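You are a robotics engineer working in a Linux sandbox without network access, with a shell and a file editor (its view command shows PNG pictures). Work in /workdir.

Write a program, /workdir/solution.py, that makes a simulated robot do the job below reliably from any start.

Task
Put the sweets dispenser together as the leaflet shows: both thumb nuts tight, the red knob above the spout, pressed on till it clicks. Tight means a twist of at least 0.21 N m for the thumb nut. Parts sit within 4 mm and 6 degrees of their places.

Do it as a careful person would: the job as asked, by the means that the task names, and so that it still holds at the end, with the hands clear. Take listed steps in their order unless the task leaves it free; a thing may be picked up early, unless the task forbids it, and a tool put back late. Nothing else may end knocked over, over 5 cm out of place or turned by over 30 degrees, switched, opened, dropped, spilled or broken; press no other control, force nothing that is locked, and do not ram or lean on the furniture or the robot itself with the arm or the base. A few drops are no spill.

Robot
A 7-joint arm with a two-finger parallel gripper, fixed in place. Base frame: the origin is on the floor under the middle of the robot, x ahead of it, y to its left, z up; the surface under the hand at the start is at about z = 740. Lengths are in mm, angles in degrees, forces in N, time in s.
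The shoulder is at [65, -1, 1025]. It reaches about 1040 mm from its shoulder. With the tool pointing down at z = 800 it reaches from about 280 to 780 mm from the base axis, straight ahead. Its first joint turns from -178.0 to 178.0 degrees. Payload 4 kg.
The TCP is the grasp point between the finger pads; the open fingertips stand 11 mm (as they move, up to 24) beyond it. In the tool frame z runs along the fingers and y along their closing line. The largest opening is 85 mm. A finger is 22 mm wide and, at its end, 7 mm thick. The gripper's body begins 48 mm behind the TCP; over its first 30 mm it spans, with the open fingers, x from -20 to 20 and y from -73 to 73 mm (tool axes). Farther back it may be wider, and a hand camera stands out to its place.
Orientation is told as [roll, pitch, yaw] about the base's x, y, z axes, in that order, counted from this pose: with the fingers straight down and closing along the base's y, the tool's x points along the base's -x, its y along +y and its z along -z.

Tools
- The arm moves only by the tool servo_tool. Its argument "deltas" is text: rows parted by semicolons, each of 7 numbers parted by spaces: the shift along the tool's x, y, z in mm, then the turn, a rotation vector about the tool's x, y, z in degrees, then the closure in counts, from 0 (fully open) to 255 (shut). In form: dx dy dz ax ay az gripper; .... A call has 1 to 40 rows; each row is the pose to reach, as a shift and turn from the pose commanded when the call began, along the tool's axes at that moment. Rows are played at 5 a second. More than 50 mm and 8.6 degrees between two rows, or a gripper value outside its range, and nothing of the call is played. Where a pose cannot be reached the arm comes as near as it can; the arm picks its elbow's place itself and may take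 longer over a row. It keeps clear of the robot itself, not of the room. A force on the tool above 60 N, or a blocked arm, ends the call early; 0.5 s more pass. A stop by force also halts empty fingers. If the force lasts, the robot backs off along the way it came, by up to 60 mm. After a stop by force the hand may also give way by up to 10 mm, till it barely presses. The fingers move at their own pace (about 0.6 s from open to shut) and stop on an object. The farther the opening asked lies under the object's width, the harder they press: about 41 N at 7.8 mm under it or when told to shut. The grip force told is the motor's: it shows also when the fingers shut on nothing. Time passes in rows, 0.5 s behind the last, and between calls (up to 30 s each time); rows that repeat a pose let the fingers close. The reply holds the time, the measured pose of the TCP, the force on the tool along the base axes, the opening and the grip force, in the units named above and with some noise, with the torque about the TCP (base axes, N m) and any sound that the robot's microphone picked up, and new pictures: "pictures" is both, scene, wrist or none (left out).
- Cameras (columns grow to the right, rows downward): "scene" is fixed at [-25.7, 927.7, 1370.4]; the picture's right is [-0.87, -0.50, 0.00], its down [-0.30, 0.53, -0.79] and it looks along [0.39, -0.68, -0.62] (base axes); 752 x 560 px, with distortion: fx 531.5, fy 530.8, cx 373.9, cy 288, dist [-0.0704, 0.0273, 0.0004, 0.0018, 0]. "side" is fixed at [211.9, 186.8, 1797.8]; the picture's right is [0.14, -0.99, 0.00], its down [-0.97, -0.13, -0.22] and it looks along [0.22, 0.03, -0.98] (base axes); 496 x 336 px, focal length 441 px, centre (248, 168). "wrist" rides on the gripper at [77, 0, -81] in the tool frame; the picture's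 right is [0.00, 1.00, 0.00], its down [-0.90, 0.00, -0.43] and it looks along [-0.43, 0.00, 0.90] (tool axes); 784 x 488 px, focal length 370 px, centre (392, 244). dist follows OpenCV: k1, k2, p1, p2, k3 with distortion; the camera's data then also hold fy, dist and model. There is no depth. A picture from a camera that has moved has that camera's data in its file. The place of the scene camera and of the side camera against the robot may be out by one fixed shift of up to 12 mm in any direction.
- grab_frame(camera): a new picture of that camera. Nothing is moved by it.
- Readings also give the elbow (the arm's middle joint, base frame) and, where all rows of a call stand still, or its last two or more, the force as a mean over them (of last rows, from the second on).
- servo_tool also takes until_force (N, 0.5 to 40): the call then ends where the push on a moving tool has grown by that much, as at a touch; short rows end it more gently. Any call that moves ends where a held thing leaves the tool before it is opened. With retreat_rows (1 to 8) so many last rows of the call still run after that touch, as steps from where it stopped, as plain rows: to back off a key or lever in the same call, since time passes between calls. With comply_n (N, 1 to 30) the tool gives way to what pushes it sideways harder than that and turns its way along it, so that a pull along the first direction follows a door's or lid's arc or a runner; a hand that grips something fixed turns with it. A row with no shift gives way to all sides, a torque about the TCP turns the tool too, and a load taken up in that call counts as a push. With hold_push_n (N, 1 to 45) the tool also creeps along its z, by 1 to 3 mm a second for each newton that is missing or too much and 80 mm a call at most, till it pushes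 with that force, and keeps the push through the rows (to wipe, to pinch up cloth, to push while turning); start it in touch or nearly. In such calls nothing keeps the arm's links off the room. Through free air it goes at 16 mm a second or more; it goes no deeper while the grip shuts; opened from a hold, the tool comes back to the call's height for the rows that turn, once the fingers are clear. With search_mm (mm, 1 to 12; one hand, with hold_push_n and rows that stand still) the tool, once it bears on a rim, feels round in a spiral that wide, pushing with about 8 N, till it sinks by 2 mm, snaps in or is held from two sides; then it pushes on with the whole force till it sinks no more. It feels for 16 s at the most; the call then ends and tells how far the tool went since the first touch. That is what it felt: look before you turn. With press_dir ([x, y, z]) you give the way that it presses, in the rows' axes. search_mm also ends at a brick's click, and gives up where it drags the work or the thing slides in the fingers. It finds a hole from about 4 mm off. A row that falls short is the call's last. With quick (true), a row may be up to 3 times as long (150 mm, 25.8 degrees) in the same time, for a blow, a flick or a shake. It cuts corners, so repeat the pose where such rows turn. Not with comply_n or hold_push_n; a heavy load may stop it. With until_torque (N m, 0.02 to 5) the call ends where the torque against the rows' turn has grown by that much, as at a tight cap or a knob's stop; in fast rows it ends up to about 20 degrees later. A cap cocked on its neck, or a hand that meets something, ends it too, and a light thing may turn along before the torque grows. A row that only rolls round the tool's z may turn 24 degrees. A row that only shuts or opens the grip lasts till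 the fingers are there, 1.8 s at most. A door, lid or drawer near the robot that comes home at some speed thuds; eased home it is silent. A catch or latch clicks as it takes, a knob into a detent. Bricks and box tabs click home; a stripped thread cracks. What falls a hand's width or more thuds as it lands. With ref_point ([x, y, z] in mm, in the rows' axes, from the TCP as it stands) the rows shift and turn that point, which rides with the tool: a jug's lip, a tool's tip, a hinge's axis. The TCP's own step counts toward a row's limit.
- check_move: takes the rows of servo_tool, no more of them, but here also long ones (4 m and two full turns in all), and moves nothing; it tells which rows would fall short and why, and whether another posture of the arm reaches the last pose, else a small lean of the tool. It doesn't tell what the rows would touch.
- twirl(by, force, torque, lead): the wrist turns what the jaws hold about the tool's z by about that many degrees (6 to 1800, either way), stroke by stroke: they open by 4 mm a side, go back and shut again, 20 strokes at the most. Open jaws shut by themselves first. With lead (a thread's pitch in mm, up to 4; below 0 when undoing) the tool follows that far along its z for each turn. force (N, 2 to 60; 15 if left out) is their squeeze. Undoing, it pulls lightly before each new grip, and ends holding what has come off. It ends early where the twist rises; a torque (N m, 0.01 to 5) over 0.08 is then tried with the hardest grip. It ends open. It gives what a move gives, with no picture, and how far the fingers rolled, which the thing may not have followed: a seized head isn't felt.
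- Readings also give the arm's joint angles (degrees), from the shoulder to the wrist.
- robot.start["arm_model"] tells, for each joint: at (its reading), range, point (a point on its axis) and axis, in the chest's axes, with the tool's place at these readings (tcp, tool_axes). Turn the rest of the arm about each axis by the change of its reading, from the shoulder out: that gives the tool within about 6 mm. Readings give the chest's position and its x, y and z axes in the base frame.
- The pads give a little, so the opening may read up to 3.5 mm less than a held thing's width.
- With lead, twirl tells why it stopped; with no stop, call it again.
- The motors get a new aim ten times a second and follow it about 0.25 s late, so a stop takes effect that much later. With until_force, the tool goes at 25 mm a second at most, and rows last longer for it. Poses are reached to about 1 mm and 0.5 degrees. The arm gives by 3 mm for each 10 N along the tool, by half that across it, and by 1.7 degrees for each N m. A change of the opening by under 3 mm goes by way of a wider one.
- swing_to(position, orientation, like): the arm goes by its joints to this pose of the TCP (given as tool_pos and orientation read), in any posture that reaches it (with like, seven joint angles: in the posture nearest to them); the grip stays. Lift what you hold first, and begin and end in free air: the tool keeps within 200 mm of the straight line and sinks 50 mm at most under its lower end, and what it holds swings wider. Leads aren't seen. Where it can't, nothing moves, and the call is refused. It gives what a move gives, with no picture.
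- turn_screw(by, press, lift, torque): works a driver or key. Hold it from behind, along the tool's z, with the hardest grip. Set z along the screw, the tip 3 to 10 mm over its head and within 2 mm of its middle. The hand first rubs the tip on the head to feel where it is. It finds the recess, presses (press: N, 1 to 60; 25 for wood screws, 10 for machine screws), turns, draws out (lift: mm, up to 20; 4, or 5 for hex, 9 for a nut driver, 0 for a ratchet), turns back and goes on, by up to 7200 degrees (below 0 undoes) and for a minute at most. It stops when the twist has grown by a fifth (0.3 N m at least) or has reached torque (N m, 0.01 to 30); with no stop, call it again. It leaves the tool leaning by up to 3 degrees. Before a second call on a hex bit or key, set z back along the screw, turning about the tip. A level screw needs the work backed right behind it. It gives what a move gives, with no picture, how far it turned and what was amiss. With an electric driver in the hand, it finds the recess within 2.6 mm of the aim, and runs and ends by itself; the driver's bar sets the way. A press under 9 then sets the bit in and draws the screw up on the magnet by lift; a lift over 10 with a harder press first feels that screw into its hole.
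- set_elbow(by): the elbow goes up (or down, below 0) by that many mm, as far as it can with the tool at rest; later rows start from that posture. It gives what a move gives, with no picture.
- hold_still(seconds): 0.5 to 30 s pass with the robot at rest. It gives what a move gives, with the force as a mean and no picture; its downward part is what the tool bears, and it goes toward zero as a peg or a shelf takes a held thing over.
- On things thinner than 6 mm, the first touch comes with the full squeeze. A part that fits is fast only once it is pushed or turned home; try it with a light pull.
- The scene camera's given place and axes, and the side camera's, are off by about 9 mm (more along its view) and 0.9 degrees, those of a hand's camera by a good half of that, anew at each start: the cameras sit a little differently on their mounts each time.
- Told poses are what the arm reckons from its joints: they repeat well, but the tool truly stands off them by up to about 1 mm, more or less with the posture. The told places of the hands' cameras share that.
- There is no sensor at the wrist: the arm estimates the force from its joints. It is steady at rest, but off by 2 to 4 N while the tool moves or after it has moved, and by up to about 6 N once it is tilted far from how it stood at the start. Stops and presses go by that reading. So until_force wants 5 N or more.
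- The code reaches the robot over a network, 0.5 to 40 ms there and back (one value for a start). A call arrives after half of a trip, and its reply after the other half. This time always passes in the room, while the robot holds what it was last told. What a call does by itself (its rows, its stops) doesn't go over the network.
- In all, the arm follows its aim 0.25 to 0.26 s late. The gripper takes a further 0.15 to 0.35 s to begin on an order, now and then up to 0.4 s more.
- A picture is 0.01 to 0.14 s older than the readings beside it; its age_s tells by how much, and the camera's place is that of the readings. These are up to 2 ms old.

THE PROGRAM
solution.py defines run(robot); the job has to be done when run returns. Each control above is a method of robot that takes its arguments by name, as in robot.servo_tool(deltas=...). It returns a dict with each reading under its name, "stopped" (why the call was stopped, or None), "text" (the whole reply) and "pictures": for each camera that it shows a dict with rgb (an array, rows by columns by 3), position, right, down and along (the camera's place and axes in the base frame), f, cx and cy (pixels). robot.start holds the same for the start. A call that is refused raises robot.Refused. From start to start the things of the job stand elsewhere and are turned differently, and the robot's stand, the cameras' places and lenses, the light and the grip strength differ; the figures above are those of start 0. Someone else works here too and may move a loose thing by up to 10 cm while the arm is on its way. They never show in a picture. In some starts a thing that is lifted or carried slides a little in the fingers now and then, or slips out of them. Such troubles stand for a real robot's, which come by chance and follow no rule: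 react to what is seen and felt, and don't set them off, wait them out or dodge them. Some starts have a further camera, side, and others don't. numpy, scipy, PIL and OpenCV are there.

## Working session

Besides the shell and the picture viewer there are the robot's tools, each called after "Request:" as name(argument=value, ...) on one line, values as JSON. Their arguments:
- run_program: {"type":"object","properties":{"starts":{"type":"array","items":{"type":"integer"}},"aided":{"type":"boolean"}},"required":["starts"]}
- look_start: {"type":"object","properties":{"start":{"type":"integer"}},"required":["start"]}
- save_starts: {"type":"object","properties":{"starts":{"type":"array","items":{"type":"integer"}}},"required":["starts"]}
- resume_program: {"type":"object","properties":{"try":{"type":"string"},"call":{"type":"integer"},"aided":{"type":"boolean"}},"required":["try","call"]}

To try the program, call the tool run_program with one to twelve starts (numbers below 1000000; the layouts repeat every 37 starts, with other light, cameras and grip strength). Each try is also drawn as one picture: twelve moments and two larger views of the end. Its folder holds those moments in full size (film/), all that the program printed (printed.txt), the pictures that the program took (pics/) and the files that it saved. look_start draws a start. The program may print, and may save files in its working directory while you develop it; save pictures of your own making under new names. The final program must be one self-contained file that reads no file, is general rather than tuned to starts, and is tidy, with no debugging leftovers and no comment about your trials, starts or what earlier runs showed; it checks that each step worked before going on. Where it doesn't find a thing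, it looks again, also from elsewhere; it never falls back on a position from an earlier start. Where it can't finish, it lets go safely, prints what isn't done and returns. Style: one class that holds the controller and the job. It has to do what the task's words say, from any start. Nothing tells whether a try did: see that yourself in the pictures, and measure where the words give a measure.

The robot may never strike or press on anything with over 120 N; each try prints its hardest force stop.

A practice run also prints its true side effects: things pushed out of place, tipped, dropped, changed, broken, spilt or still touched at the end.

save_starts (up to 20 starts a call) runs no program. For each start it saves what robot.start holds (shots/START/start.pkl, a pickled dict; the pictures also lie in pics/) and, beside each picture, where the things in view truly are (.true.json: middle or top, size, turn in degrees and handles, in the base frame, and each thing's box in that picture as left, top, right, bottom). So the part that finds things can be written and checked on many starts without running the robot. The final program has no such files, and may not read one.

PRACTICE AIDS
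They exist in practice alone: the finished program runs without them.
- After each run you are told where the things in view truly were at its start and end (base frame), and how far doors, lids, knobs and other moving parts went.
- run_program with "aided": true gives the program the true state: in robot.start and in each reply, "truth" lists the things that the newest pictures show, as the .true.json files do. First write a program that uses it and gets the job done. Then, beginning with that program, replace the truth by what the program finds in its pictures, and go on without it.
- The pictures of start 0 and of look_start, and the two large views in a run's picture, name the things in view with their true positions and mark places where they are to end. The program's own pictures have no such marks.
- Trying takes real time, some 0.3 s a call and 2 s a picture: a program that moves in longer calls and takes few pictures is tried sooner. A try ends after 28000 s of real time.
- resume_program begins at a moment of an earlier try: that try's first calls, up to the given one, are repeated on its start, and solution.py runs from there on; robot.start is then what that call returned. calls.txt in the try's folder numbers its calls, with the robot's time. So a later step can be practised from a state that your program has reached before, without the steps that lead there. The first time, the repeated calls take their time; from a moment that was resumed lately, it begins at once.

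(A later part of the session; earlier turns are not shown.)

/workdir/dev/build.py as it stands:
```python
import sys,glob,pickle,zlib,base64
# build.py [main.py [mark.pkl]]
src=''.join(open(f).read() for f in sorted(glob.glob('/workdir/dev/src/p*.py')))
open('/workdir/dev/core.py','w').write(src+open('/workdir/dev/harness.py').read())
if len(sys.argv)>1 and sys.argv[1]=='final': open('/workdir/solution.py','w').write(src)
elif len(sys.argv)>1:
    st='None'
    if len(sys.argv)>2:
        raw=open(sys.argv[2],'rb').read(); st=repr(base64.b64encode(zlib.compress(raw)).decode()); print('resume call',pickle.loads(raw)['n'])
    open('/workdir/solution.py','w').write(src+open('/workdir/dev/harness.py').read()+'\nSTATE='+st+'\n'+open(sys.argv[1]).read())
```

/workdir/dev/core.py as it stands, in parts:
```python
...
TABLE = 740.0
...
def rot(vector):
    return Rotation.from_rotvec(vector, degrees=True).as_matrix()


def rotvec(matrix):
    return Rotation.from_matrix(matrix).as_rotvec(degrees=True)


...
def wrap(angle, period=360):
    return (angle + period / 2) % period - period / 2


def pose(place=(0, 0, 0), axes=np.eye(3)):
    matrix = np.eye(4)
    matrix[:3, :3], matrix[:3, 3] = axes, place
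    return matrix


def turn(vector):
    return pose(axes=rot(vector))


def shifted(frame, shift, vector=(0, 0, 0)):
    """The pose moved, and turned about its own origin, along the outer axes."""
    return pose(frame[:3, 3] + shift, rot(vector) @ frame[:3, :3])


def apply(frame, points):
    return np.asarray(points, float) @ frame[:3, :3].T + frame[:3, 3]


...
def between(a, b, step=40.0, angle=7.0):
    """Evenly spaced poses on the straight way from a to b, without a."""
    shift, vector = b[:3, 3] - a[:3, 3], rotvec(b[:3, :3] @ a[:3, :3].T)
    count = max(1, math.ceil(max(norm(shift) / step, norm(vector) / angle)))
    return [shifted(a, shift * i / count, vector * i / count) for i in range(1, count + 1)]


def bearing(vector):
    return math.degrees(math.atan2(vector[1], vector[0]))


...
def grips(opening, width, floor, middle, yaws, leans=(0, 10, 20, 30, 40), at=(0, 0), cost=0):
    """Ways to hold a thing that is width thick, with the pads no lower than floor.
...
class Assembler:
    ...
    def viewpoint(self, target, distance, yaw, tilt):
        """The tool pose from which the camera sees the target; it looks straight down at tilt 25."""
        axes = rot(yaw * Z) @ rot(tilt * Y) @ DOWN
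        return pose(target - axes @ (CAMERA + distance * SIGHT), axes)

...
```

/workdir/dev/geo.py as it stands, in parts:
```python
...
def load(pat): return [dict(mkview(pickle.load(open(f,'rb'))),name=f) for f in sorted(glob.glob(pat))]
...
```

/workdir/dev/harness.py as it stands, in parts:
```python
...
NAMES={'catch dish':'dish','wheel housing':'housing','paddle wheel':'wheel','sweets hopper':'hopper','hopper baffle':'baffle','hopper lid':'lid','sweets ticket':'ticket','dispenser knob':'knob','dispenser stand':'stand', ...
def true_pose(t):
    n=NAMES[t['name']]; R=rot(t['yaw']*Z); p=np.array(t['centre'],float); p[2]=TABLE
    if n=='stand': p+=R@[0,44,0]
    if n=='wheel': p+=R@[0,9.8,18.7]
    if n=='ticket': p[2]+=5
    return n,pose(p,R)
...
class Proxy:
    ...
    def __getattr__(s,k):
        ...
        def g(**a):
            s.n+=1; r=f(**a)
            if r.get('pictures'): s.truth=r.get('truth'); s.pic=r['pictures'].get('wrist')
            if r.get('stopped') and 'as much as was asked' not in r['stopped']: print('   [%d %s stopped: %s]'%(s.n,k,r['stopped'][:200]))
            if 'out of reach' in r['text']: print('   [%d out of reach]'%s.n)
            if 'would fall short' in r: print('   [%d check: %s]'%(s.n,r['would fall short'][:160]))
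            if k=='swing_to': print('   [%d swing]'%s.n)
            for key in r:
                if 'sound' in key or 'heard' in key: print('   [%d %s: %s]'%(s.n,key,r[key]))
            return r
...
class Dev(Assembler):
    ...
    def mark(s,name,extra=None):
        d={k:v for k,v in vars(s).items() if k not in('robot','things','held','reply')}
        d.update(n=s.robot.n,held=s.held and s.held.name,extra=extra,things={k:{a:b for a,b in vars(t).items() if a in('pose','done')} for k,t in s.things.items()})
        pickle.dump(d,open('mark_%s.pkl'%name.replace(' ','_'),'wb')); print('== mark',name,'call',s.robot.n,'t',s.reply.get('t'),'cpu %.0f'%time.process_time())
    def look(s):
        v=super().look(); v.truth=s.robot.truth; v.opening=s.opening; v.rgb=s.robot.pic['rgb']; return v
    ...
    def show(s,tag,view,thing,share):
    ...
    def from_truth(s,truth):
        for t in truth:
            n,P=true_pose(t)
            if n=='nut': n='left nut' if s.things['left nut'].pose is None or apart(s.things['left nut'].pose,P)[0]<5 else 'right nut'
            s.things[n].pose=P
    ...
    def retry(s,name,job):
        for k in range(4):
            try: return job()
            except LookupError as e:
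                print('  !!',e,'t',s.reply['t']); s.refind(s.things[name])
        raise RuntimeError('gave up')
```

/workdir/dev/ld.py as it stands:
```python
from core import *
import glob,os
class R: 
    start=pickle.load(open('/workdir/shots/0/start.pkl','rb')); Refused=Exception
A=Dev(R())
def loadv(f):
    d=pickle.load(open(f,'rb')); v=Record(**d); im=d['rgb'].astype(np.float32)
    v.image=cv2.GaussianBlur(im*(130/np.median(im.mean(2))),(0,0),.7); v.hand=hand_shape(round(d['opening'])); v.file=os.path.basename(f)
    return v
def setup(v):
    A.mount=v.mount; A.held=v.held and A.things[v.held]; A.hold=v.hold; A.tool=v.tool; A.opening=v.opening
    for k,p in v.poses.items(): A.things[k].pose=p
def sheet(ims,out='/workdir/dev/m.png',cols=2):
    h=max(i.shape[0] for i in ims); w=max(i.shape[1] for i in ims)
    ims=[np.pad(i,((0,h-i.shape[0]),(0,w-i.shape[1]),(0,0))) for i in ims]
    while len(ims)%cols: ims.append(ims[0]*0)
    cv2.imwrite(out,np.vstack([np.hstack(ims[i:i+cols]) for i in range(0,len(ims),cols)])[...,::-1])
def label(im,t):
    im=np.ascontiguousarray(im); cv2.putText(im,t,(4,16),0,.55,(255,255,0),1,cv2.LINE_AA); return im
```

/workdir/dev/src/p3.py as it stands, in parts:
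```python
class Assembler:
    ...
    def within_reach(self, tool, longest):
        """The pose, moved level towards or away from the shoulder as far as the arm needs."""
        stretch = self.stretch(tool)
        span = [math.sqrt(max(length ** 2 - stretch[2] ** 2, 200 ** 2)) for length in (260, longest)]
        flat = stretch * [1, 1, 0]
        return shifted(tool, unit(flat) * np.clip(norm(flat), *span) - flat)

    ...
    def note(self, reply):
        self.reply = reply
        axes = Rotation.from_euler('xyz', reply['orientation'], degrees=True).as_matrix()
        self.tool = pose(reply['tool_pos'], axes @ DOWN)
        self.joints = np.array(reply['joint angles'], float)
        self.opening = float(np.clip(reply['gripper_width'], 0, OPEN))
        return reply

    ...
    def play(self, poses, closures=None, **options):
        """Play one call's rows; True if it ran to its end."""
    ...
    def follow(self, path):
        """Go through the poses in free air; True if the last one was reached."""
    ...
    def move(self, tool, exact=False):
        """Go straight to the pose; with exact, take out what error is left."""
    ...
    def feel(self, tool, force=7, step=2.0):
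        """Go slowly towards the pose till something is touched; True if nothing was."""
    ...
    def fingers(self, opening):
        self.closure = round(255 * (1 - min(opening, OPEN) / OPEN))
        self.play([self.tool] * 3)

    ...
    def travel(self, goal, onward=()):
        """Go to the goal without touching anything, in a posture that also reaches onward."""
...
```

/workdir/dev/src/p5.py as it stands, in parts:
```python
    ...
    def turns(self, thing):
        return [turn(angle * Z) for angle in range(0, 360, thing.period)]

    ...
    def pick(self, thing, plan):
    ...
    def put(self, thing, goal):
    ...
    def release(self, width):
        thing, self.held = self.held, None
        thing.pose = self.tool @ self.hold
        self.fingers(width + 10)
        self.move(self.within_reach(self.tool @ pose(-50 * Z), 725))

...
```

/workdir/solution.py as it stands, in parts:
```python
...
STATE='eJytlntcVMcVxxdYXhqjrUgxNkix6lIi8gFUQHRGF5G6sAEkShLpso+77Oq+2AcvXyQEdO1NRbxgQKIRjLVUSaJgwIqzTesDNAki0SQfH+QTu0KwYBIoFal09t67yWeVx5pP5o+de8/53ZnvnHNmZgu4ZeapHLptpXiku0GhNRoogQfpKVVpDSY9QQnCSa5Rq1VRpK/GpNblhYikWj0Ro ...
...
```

Request:
resume_program(try="014_start0", call=91, aided=true)

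```text
start 0: the program ran to its end; ended at 208 s after 65 calls; force stops 0; side effects: none; picture: runs/018_start0/film.png
truly, at the start (base frame, mm): catch dish middle [351.0, 174.0, 751.0], turned -8.0 degrees; wheel housing middle [431.0, 518.0, 766.0], turned -65.0 degrees; paddle wheel middle [170.0, 634.0, 759.0], turned -57.0 degrees; sweets hopper middle [219.0, 467.0, 797.0], turned -133.0 degrees; hopper baffle middle [614.0, 132.0, 770.0], turned -2.0 degrees; hopper lid middle [558.0, 267.0, 754.0], turned -140.0 degrees; sweets ticket middle [657.0, 18.0, 770.0], turned -52.0 degrees; thumb nut middle [208.0, 301.0, 747.0], turned 92.0 degrees; thumb nut middle [536.0, 23.0, 747.0], turned 78.0 degrees; dispenser knob middle [750.0, 296.0, 752.0], turned -120.0 degrees; dispenser stand middle [393.0, 351.0, 808.0], turned -45.0 degrees
truly, at the end (base frame, mm): catch dish middle [354.0, 312.0, 761.0], turned 135.0 degrees; wheel housing middle [424.0, 382.0, 836.0], turned -45.0 degrees; paddle wheel middle [418.0, 375.0, 840.0], turned -45.0 degrees; sweets hopper middle [423.0, 382.0, 921.0], turned -45.0 degrees; hopper baffle middle [614.0, 132.0, 770.0], turned -2.0 degrees; hopper lid middle [558.0, 267.0, 754.0], turned -140.0 degrees; sweets ticket middle [657.0, 18.0, 770.0], turned -52.0 degrees; thumb nut middle [208.0, 301.0, 747.0], turned 92.0 degrees; thumb nut middle [536.0, 23.0, 747.0], turned 78.0 degrees; dispenser knob middle [750.0, 296.0, 752.0], turned -120.0 degrees; dispenser stand middle [393.0, 351.0, 808.0], turned -45.0 degrees; leaflet middle [628.0, 546.0, 873.0], turned -44.0 degrees
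== mark before wheel call 91 t 124.5 cpu 1
wheel plan 45.57188142246633 [ -0.  -0. -90.]
  v007 pick wheel share 0.95 err [ 0.3 -1.7 -0.3] yaw 0.0 tilt 90
width 7.6 40.1
hold change [-0.12 -0.81 -0.2 ] [-0.17  0.01  0.21]
  v008 held wheel share 0.93 err [ 0.3 -1.4 -0.5] yaw -0.3 tilt 90
hold change [0.39 0.08 0.13] [ 0.01 -0.05  0.14]
  v009 held wheel share 0.90 err [-0.6 -0.6 -0.1] yaw -0.1 tilt 90
stand [0.37 0.31 0.27] [ 0.    0.   -0.04] 0.9502427184466019
== mark hover wheel call 121 t 158.9 cpu 2
seat [-0.23  0.37  0.43] stopped in row 36: the force on the tool changed by as much as was asked; the commanded pose now lies on the row's line, as far along as the tool got [0.7, 0.4, 0.8]
== mark before hopper call 124 t 169.5 cpu 2
hopper plan 5.6961003081567005 [  0.   0. 180.]
  v010 pick hopper share 0.94 err [-0.8 -1.5  0.3] yaw -0.3 tilt 0
width 58.0 40.2
hold change [-0.82  0.08  0.29] [0.05 0.01 0.08]
  v011 held hopper share 0.87 err [-1.4 -1.7 -0.8] yaw -0.5 tilt 0
hold change [ 1.39 -0.72  0.28] [-0.07  0.02 -0.01]
  v012 held hopper share 0.94 err [-1.  -1.5 -0.7] yaw 0.0 tilt 0
stand [-0.06  0.17  0.07] [ 0.    0.   -0.11] 0.8966942148760331
== mark hover hopper call 153 t 201.8 cpu 2
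seat [ 0.67 -0.06 -0.35] stopped in row 14: the force on the tool changed by as much as was asked; the commanded pose now lies on the row's line, as far along as the tool got [1.4, -0.4, 1.9]
== mark before nuts call 156 t 208.0 cpu 2
```

```bash
cd /workdir/dev; OMP_NUM_THREADS=1 python3 - <<'EOF'
from ld import *
np.set_printoptions(suppress=True,precision=2,linewidth=150)
for pat in ('013_start0','018_start0','016_start0'):
    L=[]
    for f in sorted(glob.glob(f'/workdir/runs/{pat}/v*.pkl')):
        d=pickle.load(open(f,'rb')); M=inv(d['tool'])@d['told']; L.append(np.r_[M[:3,3],rotvec(M[:3,:3])])
    L=np.array(L); print(L.mean(0),L.std(0))
    if pat!='013_start0': print(L)
L=[]
for s in range(37):
    st=pickle.load(open(f'/workdir/shots/{s}/start.pkl','rb')); p=st['pictures']['wrist']; A.note(st)
    M=inv(A.tool)@pose(p['position'],Rotation.from_matrix(np.c_[p['right'],p['down'],p['along']]).as_matrix()); L.append(np.r_[M[:3,3],rotvec(M[:3,:3]),p['f']])
L=np.array(L); print(L.mean(0),L.std(0))
EOF
cd /workdir; cat > dev/m5.py <<'EOF'
def run(robot):
    a=Dev(robot,STATE); st=a.things['stand']; th=a.things['left nut']
    print(th.pose[:3,3])
    seat=st.pose@th.seat
    th.grips=[g for g in th.grips if g.cost==0][:1]
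    def job():
        a.tight=-50
        plan=a.plan(th,[seat@turn(180*Z)]); print(plan.cost,(inv(st.pose)@plan.goal@plan.grip.tool).round(2)); a.pick(th,plan)
        a.put(th,plan.goal)
    a.retry('left nut',job)
    a.mark('nut on'); a.show('nut',a.look(),th,0)
    cv2.imwrite('scene.png',a.robot.grab_frame(camera='scene')['pictures']['scene']['rgb'][...,::-1])
EOF
python3 dev/build.py dev/m5.py runs/018_start0/mark_before_nuts.pkl
```

```text
[ 76.7   -0.06 -81.15 -19.98 -19.99  88.38] [0.5  0.68 0.19 0.07 0.06 0.03]
[ 76.18  -0.12 -81.02 -19.93 -20.03  88.35] [0.43 0.3  0.18 0.03 0.05 0.03]
[[ 76.     0.1  -81.27 -19.95 -20.08  88.41]
 [ 75.81  -0.13 -81.13 -19.88 -20.03  88.33]
 [ 76.3   -0.07 -80.9  -19.94 -20.08  88.32]
 [ 76.29  -0.04 -81.17 -19.93 -20.03  88.32]
 [ 75.67   0.15 -80.8  -19.91 -20.02  88.34]
 [ 77.    -0.77 -80.83 -19.94 -19.92  88.36]]
[ 76.1    0.02 -81.14 -19.93 -20.06  88.38] [0.15 0.14 0.12 0.03 0.03 0.03]
[[ 76.25   0.08 -81.17 -19.94 -20.1   88.36]
 [ 76.09   0.06 -81.27 -19.93 -20.08  88.3 ]
 [ 76.     0.11 -81.1  -19.9  -20.03  88.4 ]
 [ 76.3    0.19 -81.27 -19.98 -20.08  88.42]
 [ 75.94  -0.15 -80.97 -19.9  -20.11  88.38]
 [ 75.95   0.08 -81.2  -19.88 -20.03  88.38]
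 [ 75.87   0.12 -81.3  -19.9  -20.06  88.41]
 [ 76.26  -0.04 -81.   -19.96 -20.03  88.4 ]
 [ 76.23  -0.27 -81.   -19.95 -20.07  88.35]]
[ 77.05   0.1  -80.95 -19.99 -19.99  88.38 370.4 ] [0.71 0.57 0.56 0.05 0.06 0.06 0.  ]
resume call 156
```

Request:
resume_program(try="018_start0", call=156, aided=true)

```text
start 0: the program ran to its end; ended at 249 s after 33 calls; force stops 0; side effects: w disp nut0 is still touched; picture: runs/019_start0/film.png
truly, at the start (base frame, mm): catch dish middle [351.0, 174.0, 751.0], turned -8.0 degrees; wheel housing middle [431.0, 518.0, 766.0], turned -65.0 degrees; paddle wheel middle [170.0, 634.0, 759.0], turned -57.0 degrees; sweets hopper middle [219.0, 467.0, 797.0], turned -133.0 degrees; hopper baffle middle [614.0, 132.0, 770.0], turned -2.0 degrees; hopper lid middle [558.0, 267.0, 754.0], turned -140.0 degrees; sweets ticket middle [657.0, 18.0, 770.0], turned -52.0 degrees; thumb nut middle [208.0, 301.0, 747.0], turned 92.0 degrees; thumb nut middle [536.0, 23.0, 747.0], turned 78.0 degrees; dispenser knob middle [750.0, 296.0, 752.0], turned -120.0 degrees; dispenser stand middle [393.0, 351.0, 808.0], turned -45.0 degrees
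truly, at the end (base frame, mm): catch dish middle [354.0, 312.0, 761.0], turned 135.0 degrees; wheel housing middle [424.0, 382.0, 836.0], turned -45.0 degrees; paddle wheel middle [402.0, 554.0, 759.0], turned -75.0 degrees; sweets hopper middle [424.0, 381.0, 921.0], turned -45.0 degrees; hopper baffle middle [614.0, 132.0, 770.0], turned -2.0 degrees; hopper lid middle [558.0, 267.0, 754.0], turned -140.0 degrees; sweets ticket middle [657.0, 18.0, 770.0], turned -52.0 degrees; thumb nut middle [355.0, 450.0, 882.0], turned -26.0 degrees; thumb nut middle [536.0, 23.0, 747.0], turned 78.0 degrees; dispenser knob middle [750.0, 296.0, 752.0], turned -120.0 degrees; dispenser stand middle [393.0, 351.0, 808.0], turned -45.0 degrees; leaflet middle [628.0, 546.0, 873.0], turned -44.0 degrees
[208. 301. 740.]
32.30975291112862 [[  1.    -0.     0.   -97.  ]
 [ -0.    -1.     0.    -0.  ]
 [ -0.     0.    -1.   156.55]
 [  0.     0.     0.     1.  ]]
  v013 pick left nut share 0.86 err [-1.  -2.   0.4] yaw -0.0 tilt 0
width 28.0 40.6
hold change [-0.84 -0.42  0.87] [-0.07 -0.36 -0.  ]
  v014 held left nut share 0.61 err [-1.9 -3.1 -1.2] yaw 0.0 tilt 0
   [176 swing]
hold change [ 0.78  1.24 -0.64] [-0.13 -0.52 -0.02]
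  v015 held left nut share 0.59 err [-1.2 -1.  -0.7] yaw 9.3 tilt 0
stand [ 0.42 -0.25  0.2 ] [ 0.   0.  -0.1] 0.7757009345794392
== mark hover left nut call 186 t 247.7 cpu 2
seat [ 0.85 -0.23  5.77] stopped in row 5: the force on the tool changed by as much as was asked; the commanded pose now lies on the row's line, as far along as the tool got [1.8, 1.3, 1.7]
== mark nut on call 187 t 249.3 cpu 2
  v016 nut left nut share 0.00 err [-1.2 -0.3 -0.6] yaw 10.7 tilt 0
```

```bash
cd /workdir; cat > dev/m6.py <<'EOF'
def run(robot):
    a=Dev(robot,STATE); a.from_truth(robot.start['truth'])
    for n,p in dict(leaflet=pose([628,546,740],rot(-44*Z))).items(): a.things[n].pose=p
    def rel(th):
        T=[t for t in a.look().truth if NAMES[t['name']] in th.name]
        if not T: return 'unseen'
        t=T[0]; return '%s tilt %s yaw %s'%(apply(inv(a.tool),t['centre']).round(0),t['tilt'],round(wrap(t['yaw']-bearing(a.tool[:3,0]),180)))
    for name in ('housing','wheel','lid','baffle','dish','knob','hopper','wheel','housing'):
        th=a.things[name]
        if th.pose is None: continue
        try:
            p=th.pose[:3,3]*[1,1,0]+TABLE*Z
            a.fingers(80); a.travel(a.within_reach(a.viewpoint(p,400,bearing(p)+180,25),710))
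            T=[t for t in a.look().truth if NAMES[t['name']]==name]
            if not T or T[0]['tilt'] not in (0,90) or (T[0]['tilt']==90)!=(name=='wheel'): print(name,'skip',T); continue
            th.pose=true_pose(T[0])[1]
            plan=a.plan(th,[th.pose@s for s in a.turns(th)]); g=plan.grip; tool=plan.start@g.tool
            a.fingers(g.opening); a.travel(tool@pose(-50*Z),[tool]); a.feel(tool,8,5); a.fingers(0)
            a.least=max(.7,g.width-5); a.held,a.hold=th,inv(a.tool)@plan.start; t0=a.reply['t']; out=[rel(th)]
            up=shifted(tool,40*Z); a.move(up); out.append(rel(th))
            high=a.within_reach(shifted(tool,170*Z),710); side=turn((22 if bearing(p)<45 else -22)*Z)@high
            a.follow([high,side,high,up]); out.append(rel(th))
            print(name,' | '.join(out))
            a.feel(shifted(tool,-2*Z),7,4); a.release(g.width)
        except Exception as e:
            print(name,'!!',e,out,'after %.1f'%(a.reply['t']-t0),'height %.0f'%(a.tool[2,3]-tool[2,3])); a.held=None
            a.move(a.within_reach(shifted(a.tool,60*Z),715)); print('    lies',[(t['centre'],t['tilt']) for t in a.look().truth if NAMES[t['name']]==name])
EOF
python3 dev/build.py dev/m6.py
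```

```text
(no output)
```

Request:
run_program(starts=[0,37,74,111,148,185], aided=true)

```text
start 0: the program ran to its end; ended at 249 s after 163 calls; force stops 0; side effects: none; picture: runs/020_start0/film.png
truly, at the start (base frame, mm): catch dish middle [351.0, 174.0, 751.0], turned -8.0 degrees; wheel housing middle [431.0, 518.0, 766.0], turned -65.0 degrees; paddle wheel middle [170.0, 634.0, 759.0], turned -57.0 degrees; sweets hopper middle [219.0, 467.0, 797.0], turned -133.0 degrees; hopper baffle middle [614.0, 132.0, 770.0], turned -2.0 degrees; hopper lid middle [558.0, 267.0, 754.0], turned -140.0 degrees; sweets ticket middle [657.0, 18.0, 770.0], turned -52.0 degrees; thumb nut middle [208.0, 301.0, 747.0], turned 92.0 degrees; thumb nut middle [536.0, 23.0, 747.0], turned 78.0 degrees; dispenser knob middle [750.0, 296.0, 752.0], turned -120.0 degrees; dispenser stand middle [393.0, 351.0, 808.0], turned -45.0 degrees
truly, at the end (base frame, mm): catch dish middle [351.0, 176.0, 751.0], turned -8.0 degrees; wheel housing middle [431.0, 520.0, 766.0], turned -65.0 degrees; paddle wheel middle [173.0, 633.0, 759.0], turned -56.0 degrees; sweets hopper middle [219.0, 468.0, 797.0], turned -133.0 degrees; hopper baffle middle [615.0, 131.0, 770.0], turned -2.0 degrees; hopper lid middle [559.0, 266.0, 754.0], turned -140.0 degrees; sweets ticket middle [657.0, 18.0, 770.0], turned -52.0 degrees; thumb nut middle [208.0, 301.0, 747.0], turned 92.0 degrees; thumb nut middle [536.0, 23.0, 747.0], turned 78.0 degrees; dispenser knob middle [752.0, 296.0, 752.0], turned -121.0 degrees; dispenser stand middle [393.0, 351.0, 808.0], turned -45.0 degrees; leaflet middle [628.0, 546.0, 873.0], turned -44.0 degrees
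housing [-1. -1. 19.] tilt 0 yaw 90 | [-1. -1. 20.] tilt 0 yaw 90 | [-1. -1. 20.] tilt 0 yaw 89
wheel [33. -1.  8.] tilt 90 yaw 90 | [33. -1.  9.] tilt 90 yaw 90 | [33. -0.  8.] tilt 90 yaw 90
lid [ 1.  0. 27.] tilt 0 yaw 0 | [ 1.  0. 26.] tilt 0 yaw 0 | [ 1.  1. 27.] tilt 0 yaw 0
baffle [-1.  1. 35.] tilt 0 yaw -90 | [-1.  0. 35.] tilt 0 yaw 90 | [-1.  1. 39.] tilt 1 yaw 90
dish [-1. 23. 21.] tilt 0 yaw 0 | [-1. 23. 21.] tilt 0 yaw 0 | [-1. 23. 27.] tilt 1 yaw 0
knob [ 0. -0. 18.] tilt 0 yaw 30 | [-0. -0. 18.] tilt 1 yaw 29 | [-0. -0. 18.] tilt 1 yaw 30
hopper [ 1. -1. 47.] tilt 0 yaw 0 | [ 0. -1. 46.] tilt 0 yaw 0 | [ 0. -0. 46.] tilt 0 yaw 0
wheel [33. -1.  8.] tilt 90 yaw 90 | [33. -1.  9.] tilt 90 yaw 90 | [32. -1. 10.] tilt 86 yaw -89
housing [ 0. -1. 19.] tilt 0 yaw -90 | [-1. -1. 19.] tilt 0 yaw 90 | [ 0. -1. 19.] tilt 0 yaw 90

start 37: the program ran to its end; ended at 246 s after 164 calls; force stops 0; side effects: none; picture: runs/020_start37/film.png
truly, at the start (base frame, mm): catch dish middle [351.0, 174.0, 751.0], turned -8.0 degrees; wheel housing middle [431.0, 518.0, 766.0], turned -65.0 degrees; paddle wheel middle [170.0, 634.0, 759.0], turned -57.0 degrees; sweets hopper middle [219.0, 467.0, 797.0], turned -133.0 degrees; hopper baffle middle [614.0, 132.0, 770.0], turned -2.0 degrees; hopper lid middle [558.0, 267.0, 754.0], turned -140.0 degrees; sweets ticket middle [657.0, 18.0, 770.0], turned -52.0 degrees; thumb nut middle [208.0, 301.0, 747.0], turned 92.0 degrees; thumb nut middle [536.0, 23.0, 747.0], turned 78.0 degrees; dispenser knob middle [750.0, 296.0, 752.0], turned -120.0 degrees; dispenser stand middle [393.0, 351.0, 808.0], turned -45.0 degrees
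truly, at the end (base frame, mm): catch dish middle [352.0, 174.0, 751.0], turned -8.0 degrees; wheel housing middle [432.0, 519.0, 766.0], turned -65.0 degrees; paddle wheel middle [172.0, 635.0, 759.0], turned -57.0 degrees; sweets hopper middle [260.0, 545.0, 797.0], turned -132.0 degrees; hopper baffle middle [614.0, 131.0, 770.0], turned -2.0 degrees; hopper lid middle [558.0, 266.0, 754.0], turned -140.0 degrees; sweets ticket middle [657.0, 18.0, 770.0], turned -52.0 degrees; thumb nut middle [208.0, 301.0, 747.0], turned 92.0 degrees; thumb nut middle [536.0, 23.0, 747.0], turned 78.0 degrees; dispenser knob middle [750.0, 297.0, 752.0], turned -121.0 degrees; dispenser stand middle [393.0, 351.0, 808.0], turned -45.0 degrees; leaflet middle [628.0, 546.0, 873.0], turned -44.0 degrees
housing [ 0. -0. 19.] tilt 0 yaw -90 | [ 0.  0. 19.] tilt 0 yaw -90 | [ 0. -0. 19.] tilt 0 yaw -90
wheel [34.  1.  8.] tilt 90 yaw -90 | [34. -1.  8.] tilt 90 yaw -90 | [34.  0.  9.] tilt 90 yaw 90
lid [ 0. -0. 26.] tilt 0 yaw 0 | [ 0.  0. 27.] tilt 0 yaw 0 | [ 0. -1. 27.] tilt 0 yaw 0
baffle [ 0.  0. 35.] tilt 0 yaw -90 | [-1. -0. 35.] tilt 1 yaw -90 | [-1.  0. 35.] tilt 0 yaw -90
dish [ 0. 24. 20.] tilt 0 yaw 0 | [-0. 25. 20.] tilt 1 yaw 0 | [-0. 24. 21.] tilt 0 yaw 0
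knob [-0.  0. 17.] tilt 0 yaw 30 | [ 1. -0. 17.] tilt 1 yaw 29 | [ 1. -0. 18.] tilt 1 yaw 29
hopper [ 0. -0. 47.] tilt 0 yaw 0 | [-0. -0. 47.] tilt 0 yaw 0 | [-1. -0. 47.] tilt 0 yaw 0
wheel [32.  0.  9.] tilt 90 yaw 90 | [32. -0.  9.] tilt 90 yaw -90 | [32.  0.  9.] tilt 90 yaw -90
housing [-0. -0. 19.] tilt 0 yaw -90 | [ 0.  0. 20.] tilt 0 yaw -90 | [-0.  0. 20.] tilt 0 yaw 90

start 74: the program ran to its end; ended at 247 s after 163 calls; force stops 0; side effects: none; picture: runs/020_start74/film.png
truly, at the start (base frame, mm): catch dish middle [351.0, 174.0, 751.0], turned -8.0 degrees; wheel housing middle [431.0, 518.0, 766.0], turned -65.0 degrees; paddle wheel middle [170.0, 634.0, 759.0], turned -57.0 degrees; sweets hopper middle [219.0, 467.0, 797.0], turned -133.0 degrees; hopper baffle middle [614.0, 132.0, 770.0], turned -2.0 degrees; hopper lid middle [558.0, 267.0, 754.0], turned -140.0 degrees; sweets ticket middle [657.0, 18.0, 770.0], turned -52.0 degrees; thumb nut middle [208.0, 301.0, 747.0], turned 92.0 degrees; thumb nut middle [536.0, 23.0, 747.0], turned 78.0 degrees; dispenser knob middle [750.0, 296.0, 752.0], turned -120.0 degrees; ticket rest middle [659.0, 19.0, 748.0], turned -52.0 degrees; dispenser stand middle [393.0, 351.0, 808.0], turned -45.0 degrees
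truly, at the end (base frame, mm): catch dish middle [351.0, 175.0, 751.0], turned -8.0 degrees; wheel housing middle [430.0, 519.0, 766.0], turned -65.0 degrees; paddle wheel middle [170.0, 636.0, 759.0], turned -57.0 degrees; sweets hopper middle [219.0, 468.0, 797.0], turned -133.0 degrees; hopper baffle middle [614.0, 132.0, 770.0], turned -2.0 degrees; hopper lid middle [557.0, 267.0, 754.0], turned -140.0 degrees; sweets ticket middle [657.0, 18.0, 770.0], turned -52.0 degrees; thumb nut middle [208.0, 301.0, 747.0], turned 92.0 degrees; thumb nut middle [536.0, 23.0, 747.0], turned 78.0 degrees; dispenser knob middle [751.0, 297.0, 752.0], turned -120.0 degrees; dispenser stand middle [393.0, 351.0, 808.0], turned -45.0 degrees; leaflet middle [628.0, 546.0, 873.0], turned -44.0 degrees
housing [-0.  0. 20.] tilt 0 yaw -90 | [-1.  0. 20.] tilt 0 yaw -90 | [-1. -0. 26.] tilt 0 yaw 90
wheel [33. -0.  9.] tilt 90 yaw 90 | [32. -0. 10.] tilt 90 yaw -90 | [33. -0.  9.] tilt 90 yaw 90
lid [ 0. -0. 26.] tilt 0 yaw 0 | [ 0.  0. 27.] tilt 0 yaw 0 | [ 1. -0. 31.] tilt 0 yaw 0
baffle [ 0.  0. 35.] tilt 0 yaw -90 | [-0. -0. 35.] tilt 1 yaw -90 | [-0.  0. 40.] tilt 1 yaw -90
dish [-0. 23. 21.] tilt 0 yaw 0 | [-0. 24. 21.] tilt 1 yaw 0 | [-0. 24. 21.] tilt 0 yaw 0
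knob [-0. -1. 18.] tilt 0 yaw 30 | [-0. -0. 18.] tilt 0 yaw 30 | [ 0. -0. 18.] tilt 1 yaw 30
hopper [ 0.  0. 46.] tilt 0 yaw 0 | [ 0. -0. 47.] tilt 0 yaw -1 | [-0. -0. 47.] tilt 0 yaw 0
wheel [33. -0.  9.] tilt 90 yaw 90 | [33. -0.  9.] tilt 90 yaw 90 | [32. -0.  9.] tilt 90 yaw -90
housing [-1. -1. 21.] tilt 0 yaw 90 | [-1. -1. 20.] tilt 1 yaw -90 | [-1. -0. 20.] tilt 1 yaw 90

start 111: the program ran to its end; ended at 240 s after 163 calls; force stops 0; side effects: none; picture: runs/020_start111/film.png
truly, at the start (base frame, mm): catch dish middle [351.0, 174.0, 751.0], turned -8.0 degrees; wheel housing middle [431.0, 518.0, 766.0], turned -65.0 degrees; paddle wheel middle [170.0, 634.0, 759.0], turned -57.0 degrees; sweets hopper middle [219.0, 467.0, 797.0], turned -133.0 degrees; hopper baffle middle [614.0, 132.0, 770.0], turned -2.0 degrees; hopper lid middle [558.0, 267.0, 754.0], turned -140.0 degrees; sweets ticket middle [657.0, 18.0, 770.0], turned -52.0 degrees; thumb nut middle [208.0, 301.0, 747.0], turned 92.0 degrees; thumb nut middle [536.0, 23.0, 747.0], turned 78.0 degrees; dispenser knob middle [750.0, 296.0, 752.0], turned -120.0 degrees; dispenser stand middle [393.0, 351.0, 808.0], turned -45.0 degrees
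truly, at the end (base frame, mm): catch dish middle [351.0, 175.0, 751.0], turned -8.0 degrees; wheel housing middle [431.0, 518.0, 766.0], turned -65.0 degrees; paddle wheel middle [170.0, 635.0, 759.0], turned -57.0 degrees; sweets hopper middle [220.0, 467.0, 797.0], turned -133.0 degrees; hopper baffle middle [615.0, 130.0, 770.0], turned -2.0 degrees; hopper lid middle [558.0, 267.0, 754.0], turned -140.0 degrees; sweets ticket middle [657.0, 18.0, 770.0], turned -52.0 degrees; thumb nut middle [208.0, 301.0, 747.0], turned 92.0 degrees; thumb nut middle [536.0, 23.0, 747.0], turned 78.0 degrees; dispenser knob middle [751.0, 297.0, 752.0], turned -120.0 degrees; dispenser stand middle [393.0, 351.0, 808.0], turned -45.0 degrees; leaflet middle [628.0, 546.0, 873.0], turned -44.0 degrees
housing [ 0.  0. 20.] tilt 0 yaw 90 | [-0. -0. 20.] tilt 0 yaw 90 | [-0.  0. 20.] tilt 0 yaw -90
wheel [32. -0.  9.] tilt 90 yaw -90 | [32.  1.  9.] tilt 90 yaw 90 | [32. -1.  9.] tilt 90 yaw -90
lid [ 1.  0. 26.] tilt 0 yaw 0 | [ 2.  0. 27.] tilt 1 yaw 0 | [ 1.  0. 27.] tilt 0 yaw 0
baffle [-1. -0. 35.] tilt 0 yaw 90 | [-1. -0. 36.] tilt 0 yaw 90 | [-1.  0. 35.] tilt 0 yaw -90
dish [-0. 24. 20.] tilt 0 yaw 0 | [-1. 23. 21.] tilt 0 yaw 0 | [-0. 24. 20.] tilt 0 yaw 0
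knob [ 0.  0. 18.] tilt 0 yaw 30 | [ 1. -1. 18.] tilt 0 yaw 31 | [ 1. -0. 18.] tilt 0 yaw 31
hopper [-0.  0. 46.] tilt 0 yaw 0 | [-0.  0. 47.] tilt 0 yaw 0 | [-0. -0. 47.] tilt 1 yaw 0
wheel [34.  0.  9.] tilt 90 yaw 90 | [34. -0.  9.] tilt 90 yaw 90 | [34. -0.  9.] tilt 90 yaw 90
housing [ 0. -0. 20.] tilt 0 yaw 90 | [ 0.  0. 20.] tilt 0 yaw 90 | [-0. -1. 20.] tilt 0 yaw 90

start 148: the program ran to its end; ended at 234 s after 160 calls; force stops 0; side effects: none; picture: runs/020_start148/film.png
truly, at the start (base frame, mm): catch dish middle [351.0, 174.0, 751.0], turned -8.0 degrees; wheel housing middle [431.0, 518.0, 766.0], turned -65.0 degrees; paddle wheel middle [170.0, 634.0, 759.0], turned -57.0 degrees; sweets hopper middle [219.0, 467.0, 797.0], turned -133.0 degrees; hopper baffle middle [614.0, 132.0, 770.0], turned -2.0 degrees; hopper lid middle [558.0, 267.0, 754.0], turned -140.0 degrees; sweets ticket middle [657.0, 18.0, 770.0], turned -52.0 degrees; thumb nut middle [208.0, 301.0, 747.0], turned 92.0 degrees; thumb nut middle [536.0, 23.0, 747.0], turned 78.0 degrees; dispenser knob middle [750.0, 296.0, 752.0], turned -120.0 degrees; ticket rest middle [659.0, 19.0, 748.0], turned -52.0 degrees
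truly, at the end (base frame, mm): catch dish middle [351.0, 175.0, 751.0], turned -8.0 degrees; wheel housing middle [429.0, 518.0, 766.0], turned -64.0 degrees; paddle wheel middle [171.0, 636.0, 759.0], turned -57.0 degrees; sweets hopper middle [280.0, 465.0, 775.0], turned -123.0 degrees; hopper baffle middle [615.0, 131.0, 770.0], turned -2.0 degrees; hopper lid middle [557.0, 268.0, 754.0], turned -140.0 degrees; sweets ticket middle [657.0, 18.0, 770.0], turned -52.0 degrees; thumb nut middle [208.0, 301.0, 747.0], turned 92.0 degrees; thumb nut middle [536.0, 23.0, 747.0], turned 78.0 degrees; dispenser knob middle [750.0, 298.0, 752.0], turned -120.0 degrees; dispenser stand middle [393.0, 351.0, 808.0], turned -45.0 degrees; leaflet middle [628.0, 546.0, 873.0], turned -44.0 degrees
   [2 check: row 26, 27, 28, 29, 30, 31, 32 (row 26: joint 6, 7 at its end (1 is at the shoulder); short by 13.0 mm and 182.0 degrees; another posture of the arm reaches the]
   [4 swing]
housing [-1. -1. 21.] tilt 0 yaw 90 | [-1. -0. 21.] tilt 0 yaw -90 | [-1. -0. 21.] tilt 0 yaw -90
wheel [33. -0.  9.] tilt 90 yaw 90 | [34. -0.  9.] tilt 90 yaw 90 | [34. -0.  9.] tilt 90 yaw -90
lid [ 0. -0. 25.] tilt 0 yaw 0 | [-0. -1. 25.] tilt 0 yaw 0 | [-0. -1. 24.] tilt 0 yaw 0
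baffle [-0. -0. 36.] tilt 0 yaw 90 | [-1.  0. 35.] tilt 1 yaw 90 | [-1. -1. 35.] tilt 0 yaw -90
dish [-0. 24. 21.] tilt 0 yaw 0 | [-1. 24. 22.] tilt 0 yaw 0 | [-0. 24. 22.] tilt 0 yaw 0
knob [-0. -0. 18.] tilt 0 yaw 30 | [ 0. -1. 18.] tilt 0 yaw 30 | [-1. -1. 18.] tilt 0 yaw 30
hopper !! the hopper slipped out of the fingers ['[ 36. -28.  46.] tilt 0 yaw 0'] after 0.9 height 40
    lies [([224.0, 512.0, 897.0], 0)]
   [125 heard: thud]
wheel [33. -0. 10.] tilt 90 yaw 90 | [34. -0. 10.] tilt 90 yaw 90 | [33. -0. 10.] tilt 90 yaw -90
housing [-1. -1. 21.] tilt 0 yaw 90 | [-1. -0. 20.] tilt 0 yaw 90 | [-0. -1. 21.] tilt 0 yaw -90

start 185: the program ran to its end; ended at 236 s after 160 calls; force stops 0; side effects: none; picture: runs/020_start185/film.png
truly, at the start (base frame, mm): catch dish middle [351.0, 174.0, 751.0], turned -8.0 degrees; wheel housing middle [431.0, 518.0, 766.0], turned -65.0 degrees; paddle wheel middle [170.0, 634.0, 759.0], turned -57.0 degrees; sweets hopper middle [219.0, 467.0, 797.0], turned -133.0 degrees; hopper baffle middle [614.0, 132.0, 770.0], turned -2.0 degrees; hopper lid middle [558.0, 267.0, 754.0], turned -140.0 degrees; sweets ticket middle [657.0, 18.0, 770.0], turned -52.0 degrees; thumb nut middle [208.0, 301.0, 747.0], turned 92.0 degrees; thumb nut middle [536.0, 23.0, 747.0], turned 78.0 degrees; dispenser knob middle [750.0, 296.0, 752.0], turned -120.0 degrees; dispenser stand middle [393.0, 351.0, 808.0], turned -45.0 degrees; ticket rest middle [659.0, 19.0, 748.0], turned -52.0 degrees; leaflet middle [628.0, 546.0, 873.0], turned -44.0 degrees
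truly, at the end (base frame, mm): catch dish middle [351.0, 175.0, 751.0], turned -8.0 degrees; wheel housing middle [432.0, 518.0, 766.0], turned -65.0 degrees; paddle wheel middle [170.0, 635.0, 759.0], turned -57.0 degrees; sweets hopper middle [220.0, 467.0, 797.0], turned -133.0 degrees; hopper baffle middle [620.0, 108.0, 770.0], turned -1.0 degrees; hopper lid middle [558.0, 266.0, 754.0], turned -140.0 degrees; sweets ticket middle [657.0, 18.0, 770.0], turned -52.0 degrees; thumb nut middle [208.0, 301.0, 747.0], turned 92.0 degrees; thumb nut middle [536.0, 23.0, 747.0], turned 78.0 degrees; dispenser knob middle [751.0, 296.0, 752.0], turned -119.0 degrees; dispenser stand middle [393.0, 351.0, 808.0], turned -45.0 degrees; leaflet middle [628.0, 546.0, 873.0], turned -44.0 degrees
housing [-0.  1. 19.] tilt 0 yaw -90 | [ 0.  1. 19.] tilt 0 yaw -90 | [-0.  0. 20.] tilt 0 yaw -90
wheel [33. -0.  9.] tilt 90 yaw 90 | [33.  1.  9.] tilt 90 yaw -90 | [33.  0.  8.] tilt 90 yaw 90
lid [ 1.  0. 26.] tilt 0 yaw 0 | [ 1.  0. 31.] tilt 0 yaw 0 | [ 2.  1. 31.] tilt 0 yaw 0
   [69 heard: thud]
baffle !! the baffle slipped out of the fingers ['[ 0. -0. 35.] tilt 0 yaw 90', '[-1.  0. 35.] tilt 0 yaw -90'] after 5.5 height 104
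   [70 servo_tool stopped: stopped in row 1: the held thing left the tool; the commanded pose is now the measured one]
    lies [([620.0, 108.0, 770.0], 0)]
dish [ 0. 24. 21.] tilt 0 yaw 0 | [-0. 24. 21.] tilt 0 yaw 0 | [-0. 24. 26.] tilt 1 yaw 0
knob [-0.  1. 17.] tilt 0 yaw 30 | [-1.  1. 17.] tilt 0 yaw 30 | [-1.  0. 19.] tilt 4 yaw 32
hopper [ 0. -0. 47.] tilt 0 yaw 0 | [ 0.  1. 47.] tilt 0 yaw 0 | [-0.  0. 47.] tilt 0 yaw 0
wheel [32.  0.  9.] tilt 90 yaw -90 | [32. -1.  9.] tilt 90 yaw -90 | [32. -0. 10.] tilt 88 yaw 90
housing [-0.  1. 21.] tilt 0 yaw -90 | [-1.  1. 20.] tilt 0 yaw -90 | [-1.  0. 21.] tilt 0 yaw -90
```

```bash
cd /workdir
cat > dev/m7.py <<'EOF'
def run(robot):
    a=Dev(robot,STATE); st=a.things['stand']; th=a.things['left nut']; a.held=None
    def rep(tag):
        r=a.reply; T=[t for t in a.look().truth if t['name']=='thumb nut' and t['centre'][2]>800]
        print(tag,r['t'],(inv(st.pose)@a.tool)[:3,3].round(1),r['orientation'],r['gripper_width'],r['force'],r['ft_torque'],r.get('fingers rolled'),r.get('strokes'),r['stopped'],[(t['centre'],t['yaw'],t['tilt']) for t in T])
    rep('start')
    a.note(a.robot.twirl(by=20,force=15,torque=.3,lead=1)); rep('20'); print(a.reply['text'][-400:])
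    a.note(a.robot.twirl(by=40,force=15,torque=.3,lead=1)); rep('40')
    a.note(a.robot.twirl(by=-40,force=15,torque=.3,lead=-1)); rep('-40')
    cv2.imwrite('scene.png',a.robot.grab_frame(camera='scene')['pictures']['scene']['rgb'][...,::-1])
EOF
python3 dev/build.py dev/m7.py runs/019_start0/mark_nut_on.pkl; python3 - <<'EOF'
import cv2,numpy as np
a=cv2.imread('/workdir/runs/019_start0/scene.png')[80:400,200:480]; a=cv2.resize(a,None,fx=2.4,fy=2.4,interpolation=cv2.INTER_CUBIC); a=(255*(a/255.)**.7).astype(np.uint8)
b=cv2.imread('/workdir/runs/019_start0/v015_held_left_nut.jpg'); b=cv2.resize(b[:,150:634],None,fx=768/488,fy=768/488)
cv2.imwrite('/workdir/dev/m.png',np.hstack([a,b]))
EOF
```

```text
resume call 187
```

View /workdir/dev/m.png

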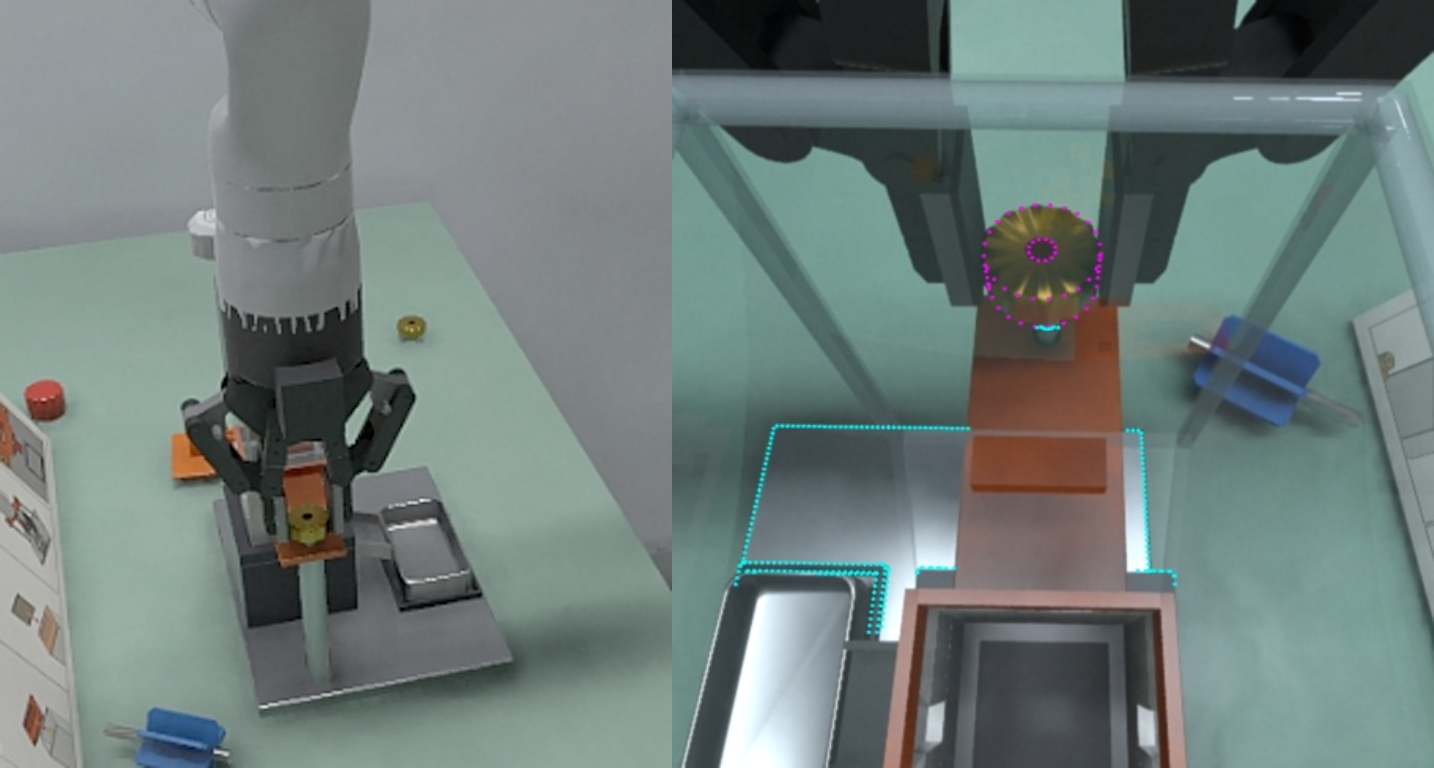

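Request:
resume_program(try="019_start0", call=187, aided=true)

```text
start 0: the program ran to its end; ended at 273 s after 8 calls; force stops 0; side effects: none; picture: runs/021_start0/film.png
truly, at the start (base frame, mm): catch dish middle [351.0, 174.0, 751.0], turned -8.0 degrees; wheel housing middle [431.0, 518.0, 766.0], turned -65.0 degrees; paddle wheel middle [170.0, 634.0, 759.0], turned -57.0 degrees; sweets hopper middle [219.0, 467.0, 797.0], turned -133.0 degrees; hopper baffle middle [614.0, 132.0, 770.0], turned -2.0 degrees; hopper lid middle [558.0, 267.0, 754.0], turned -140.0 degrees; sweets ticket middle [657.0, 18.0, 770.0], turned -52.0 degrees; thumb nut middle [208.0, 301.0, 747.0], turned 92.0 degrees; thumb nut middle [536.0, 23.0, 747.0], turned 78.0 degrees; dispenser knob middle [750.0, 296.0, 752.0], turned -120.0 degrees; dispenser stand middle [393.0, 351.0, 808.0], turned -45.0 degrees
truly, at the end (base frame, mm): catch dish middle [354.0, 312.0, 761.0], turned 135.0 degrees; wheel housing middle [424.0, 382.0, 836.0], turned -45.0 degrees; paddle wheel middle [402.0, 554.0, 759.0], turned -75.0 degrees; sweets hopper middle [424.0, 381.0, 921.0], turned -45.0 degrees; hopper baffle middle [614.0, 132.0, 770.0], turned -2.0 degrees; hopper lid middle [558.0, 267.0, 754.0], turned -140.0 degrees; sweets ticket middle [657.0, 18.0, 770.0], turned -52.0 degrees; thumb nut middle [355.0, 450.0, 882.0], turned -25.0 degrees; thumb nut middle [536.0, 23.0, 747.0], turned 78.0 degrees; dispenser knob middle [750.0, 296.0, 752.0], turned -120.0 degrees; dispenser stand middle [393.0, 351.0, 808.0], turned -45.0 degrees; leaflet middle [628.0, 546.0, 873.0], turned -44.0 degrees
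start 249.2 [-97.7   0.8 163.1] [0.4, 1.1, 135.0] 28.0 [1.9, 1.4, 1.8] [-0.16, 0.38, -0.06] None None stopped in row 5: the force on the tool changed by as much as was asked; the commanded pose now lies on the row's line, as far along as the tool got [([355.0, 450.0, 882.0], -15.0, 0)]
20 254.7 [-97.7   0.9 163.1] [-0.3, 1.2, 114.9] 42.0 [0.2, 1.1, 0.2] [-0.26, -0.01, 0.08] 20.0 1 None [([355.0, 450.0, 882.0], -35.0, 0)]
pos: [354.1, 450.4, 903.0]
orientation: [-0.3, 1.2, 114.9]
force: [0.2, 1.1, 0.2]
mean force: [0.4, 1.43, 0.82]
ft_torque: [-0.26, -0.01, 0.08]
gripper_width: 42.0
finger_force: 0.1
joint angles: [60.1, 38.1, 4.8, 79.1, -2.0, 63.3, -120.6]
elbow: [194.1, 222.9, 1355.9]
chest position: [0.1, 0.1, 1024.8]
chest axes: [[1.0, 0.0, 0.0], [0.0, 1.0, 0.0], [0.0, 0.0, 1.0]]
fingers rolled: 20.0
strokes: 1
   [191 twirl stopped: the twist at the wrist rose to the torque asked for]
40 267.0 [-99.8   1.2 164.3] [-1.6, 2.6, 86.7] 41.6 [-0.1, 1.6, 0.6] [-0.03, 0.28, 0.14] 21.0 2 the twist at the wrist rose to the torque asked for [([355.0, 450.0, 882.0], -65.0, 0)]
-40 272.8 [-98.3   1.  164.7] [0.5, 2.6, 126.7] 42.0 [0.5, 0.1, 0.3] [-0.11, 0.1, -0.06] -40.0 1 None [([355.0, 450.0, 882.0], -25.0, 0)]
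```

```bash
cd /workdir; cat > dev/m7.py <<'EOF'
def run(robot):
    a=Dev(robot,STATE); st=a.things['stand']; th=a.things['left nut']
    seat=st.pose@th.seat
    th.grips=[g for g in th.grips if g.cost==0][:1]
    def job():
        a.tight=-50
        plan=a.plan(th,[seat]); a.pick(th,plan); a.put(th,plan.goal)
    a.retry('left nut',job)
    a.mark('nut on'); a.held=None
    def rep(tag,look=True):
        r=a.reply; T=[t for t in a.look().truth if t['name']=='thumb nut' and t['centre'][2]>800] if look else []
        print(tag,r['t'],(inv(st.pose)@a.tool)[:3,3].round(1),r['orientation'],r['gripper_width'],r['force'],r['ft_torque'][2],r.get('fingers rolled'),r.get('strokes'),[(t['centre'],t['yaw'],t['tilt']) for t in T])
    rep('start'); base=pose(a.tool[:3,3],(seat@th.grips[0].tool)[:3,:3])
    a.note(a.robot.twirl(by=30,force=15,torque=.3,lead=1)); rep('30')
    for i in range(60):
        t=shifted(base,-min(3.5,i/6)*Z,30*Z); a.play(between(a.tool,t,40,8)+[t])
        a.note(a.robot.twirl(by=60,force=15,torque=.3,lead=1))
        if i%6==0 or a.reply['stopped']: rep(i)
        if a.reply['stopped']: break
    a.show('nut',a.look(),th,0)
EOF
python3 dev/build.py dev/m7.py runs/018_start0/mark_before_nuts.pkl
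```

```text
resume call 156
```

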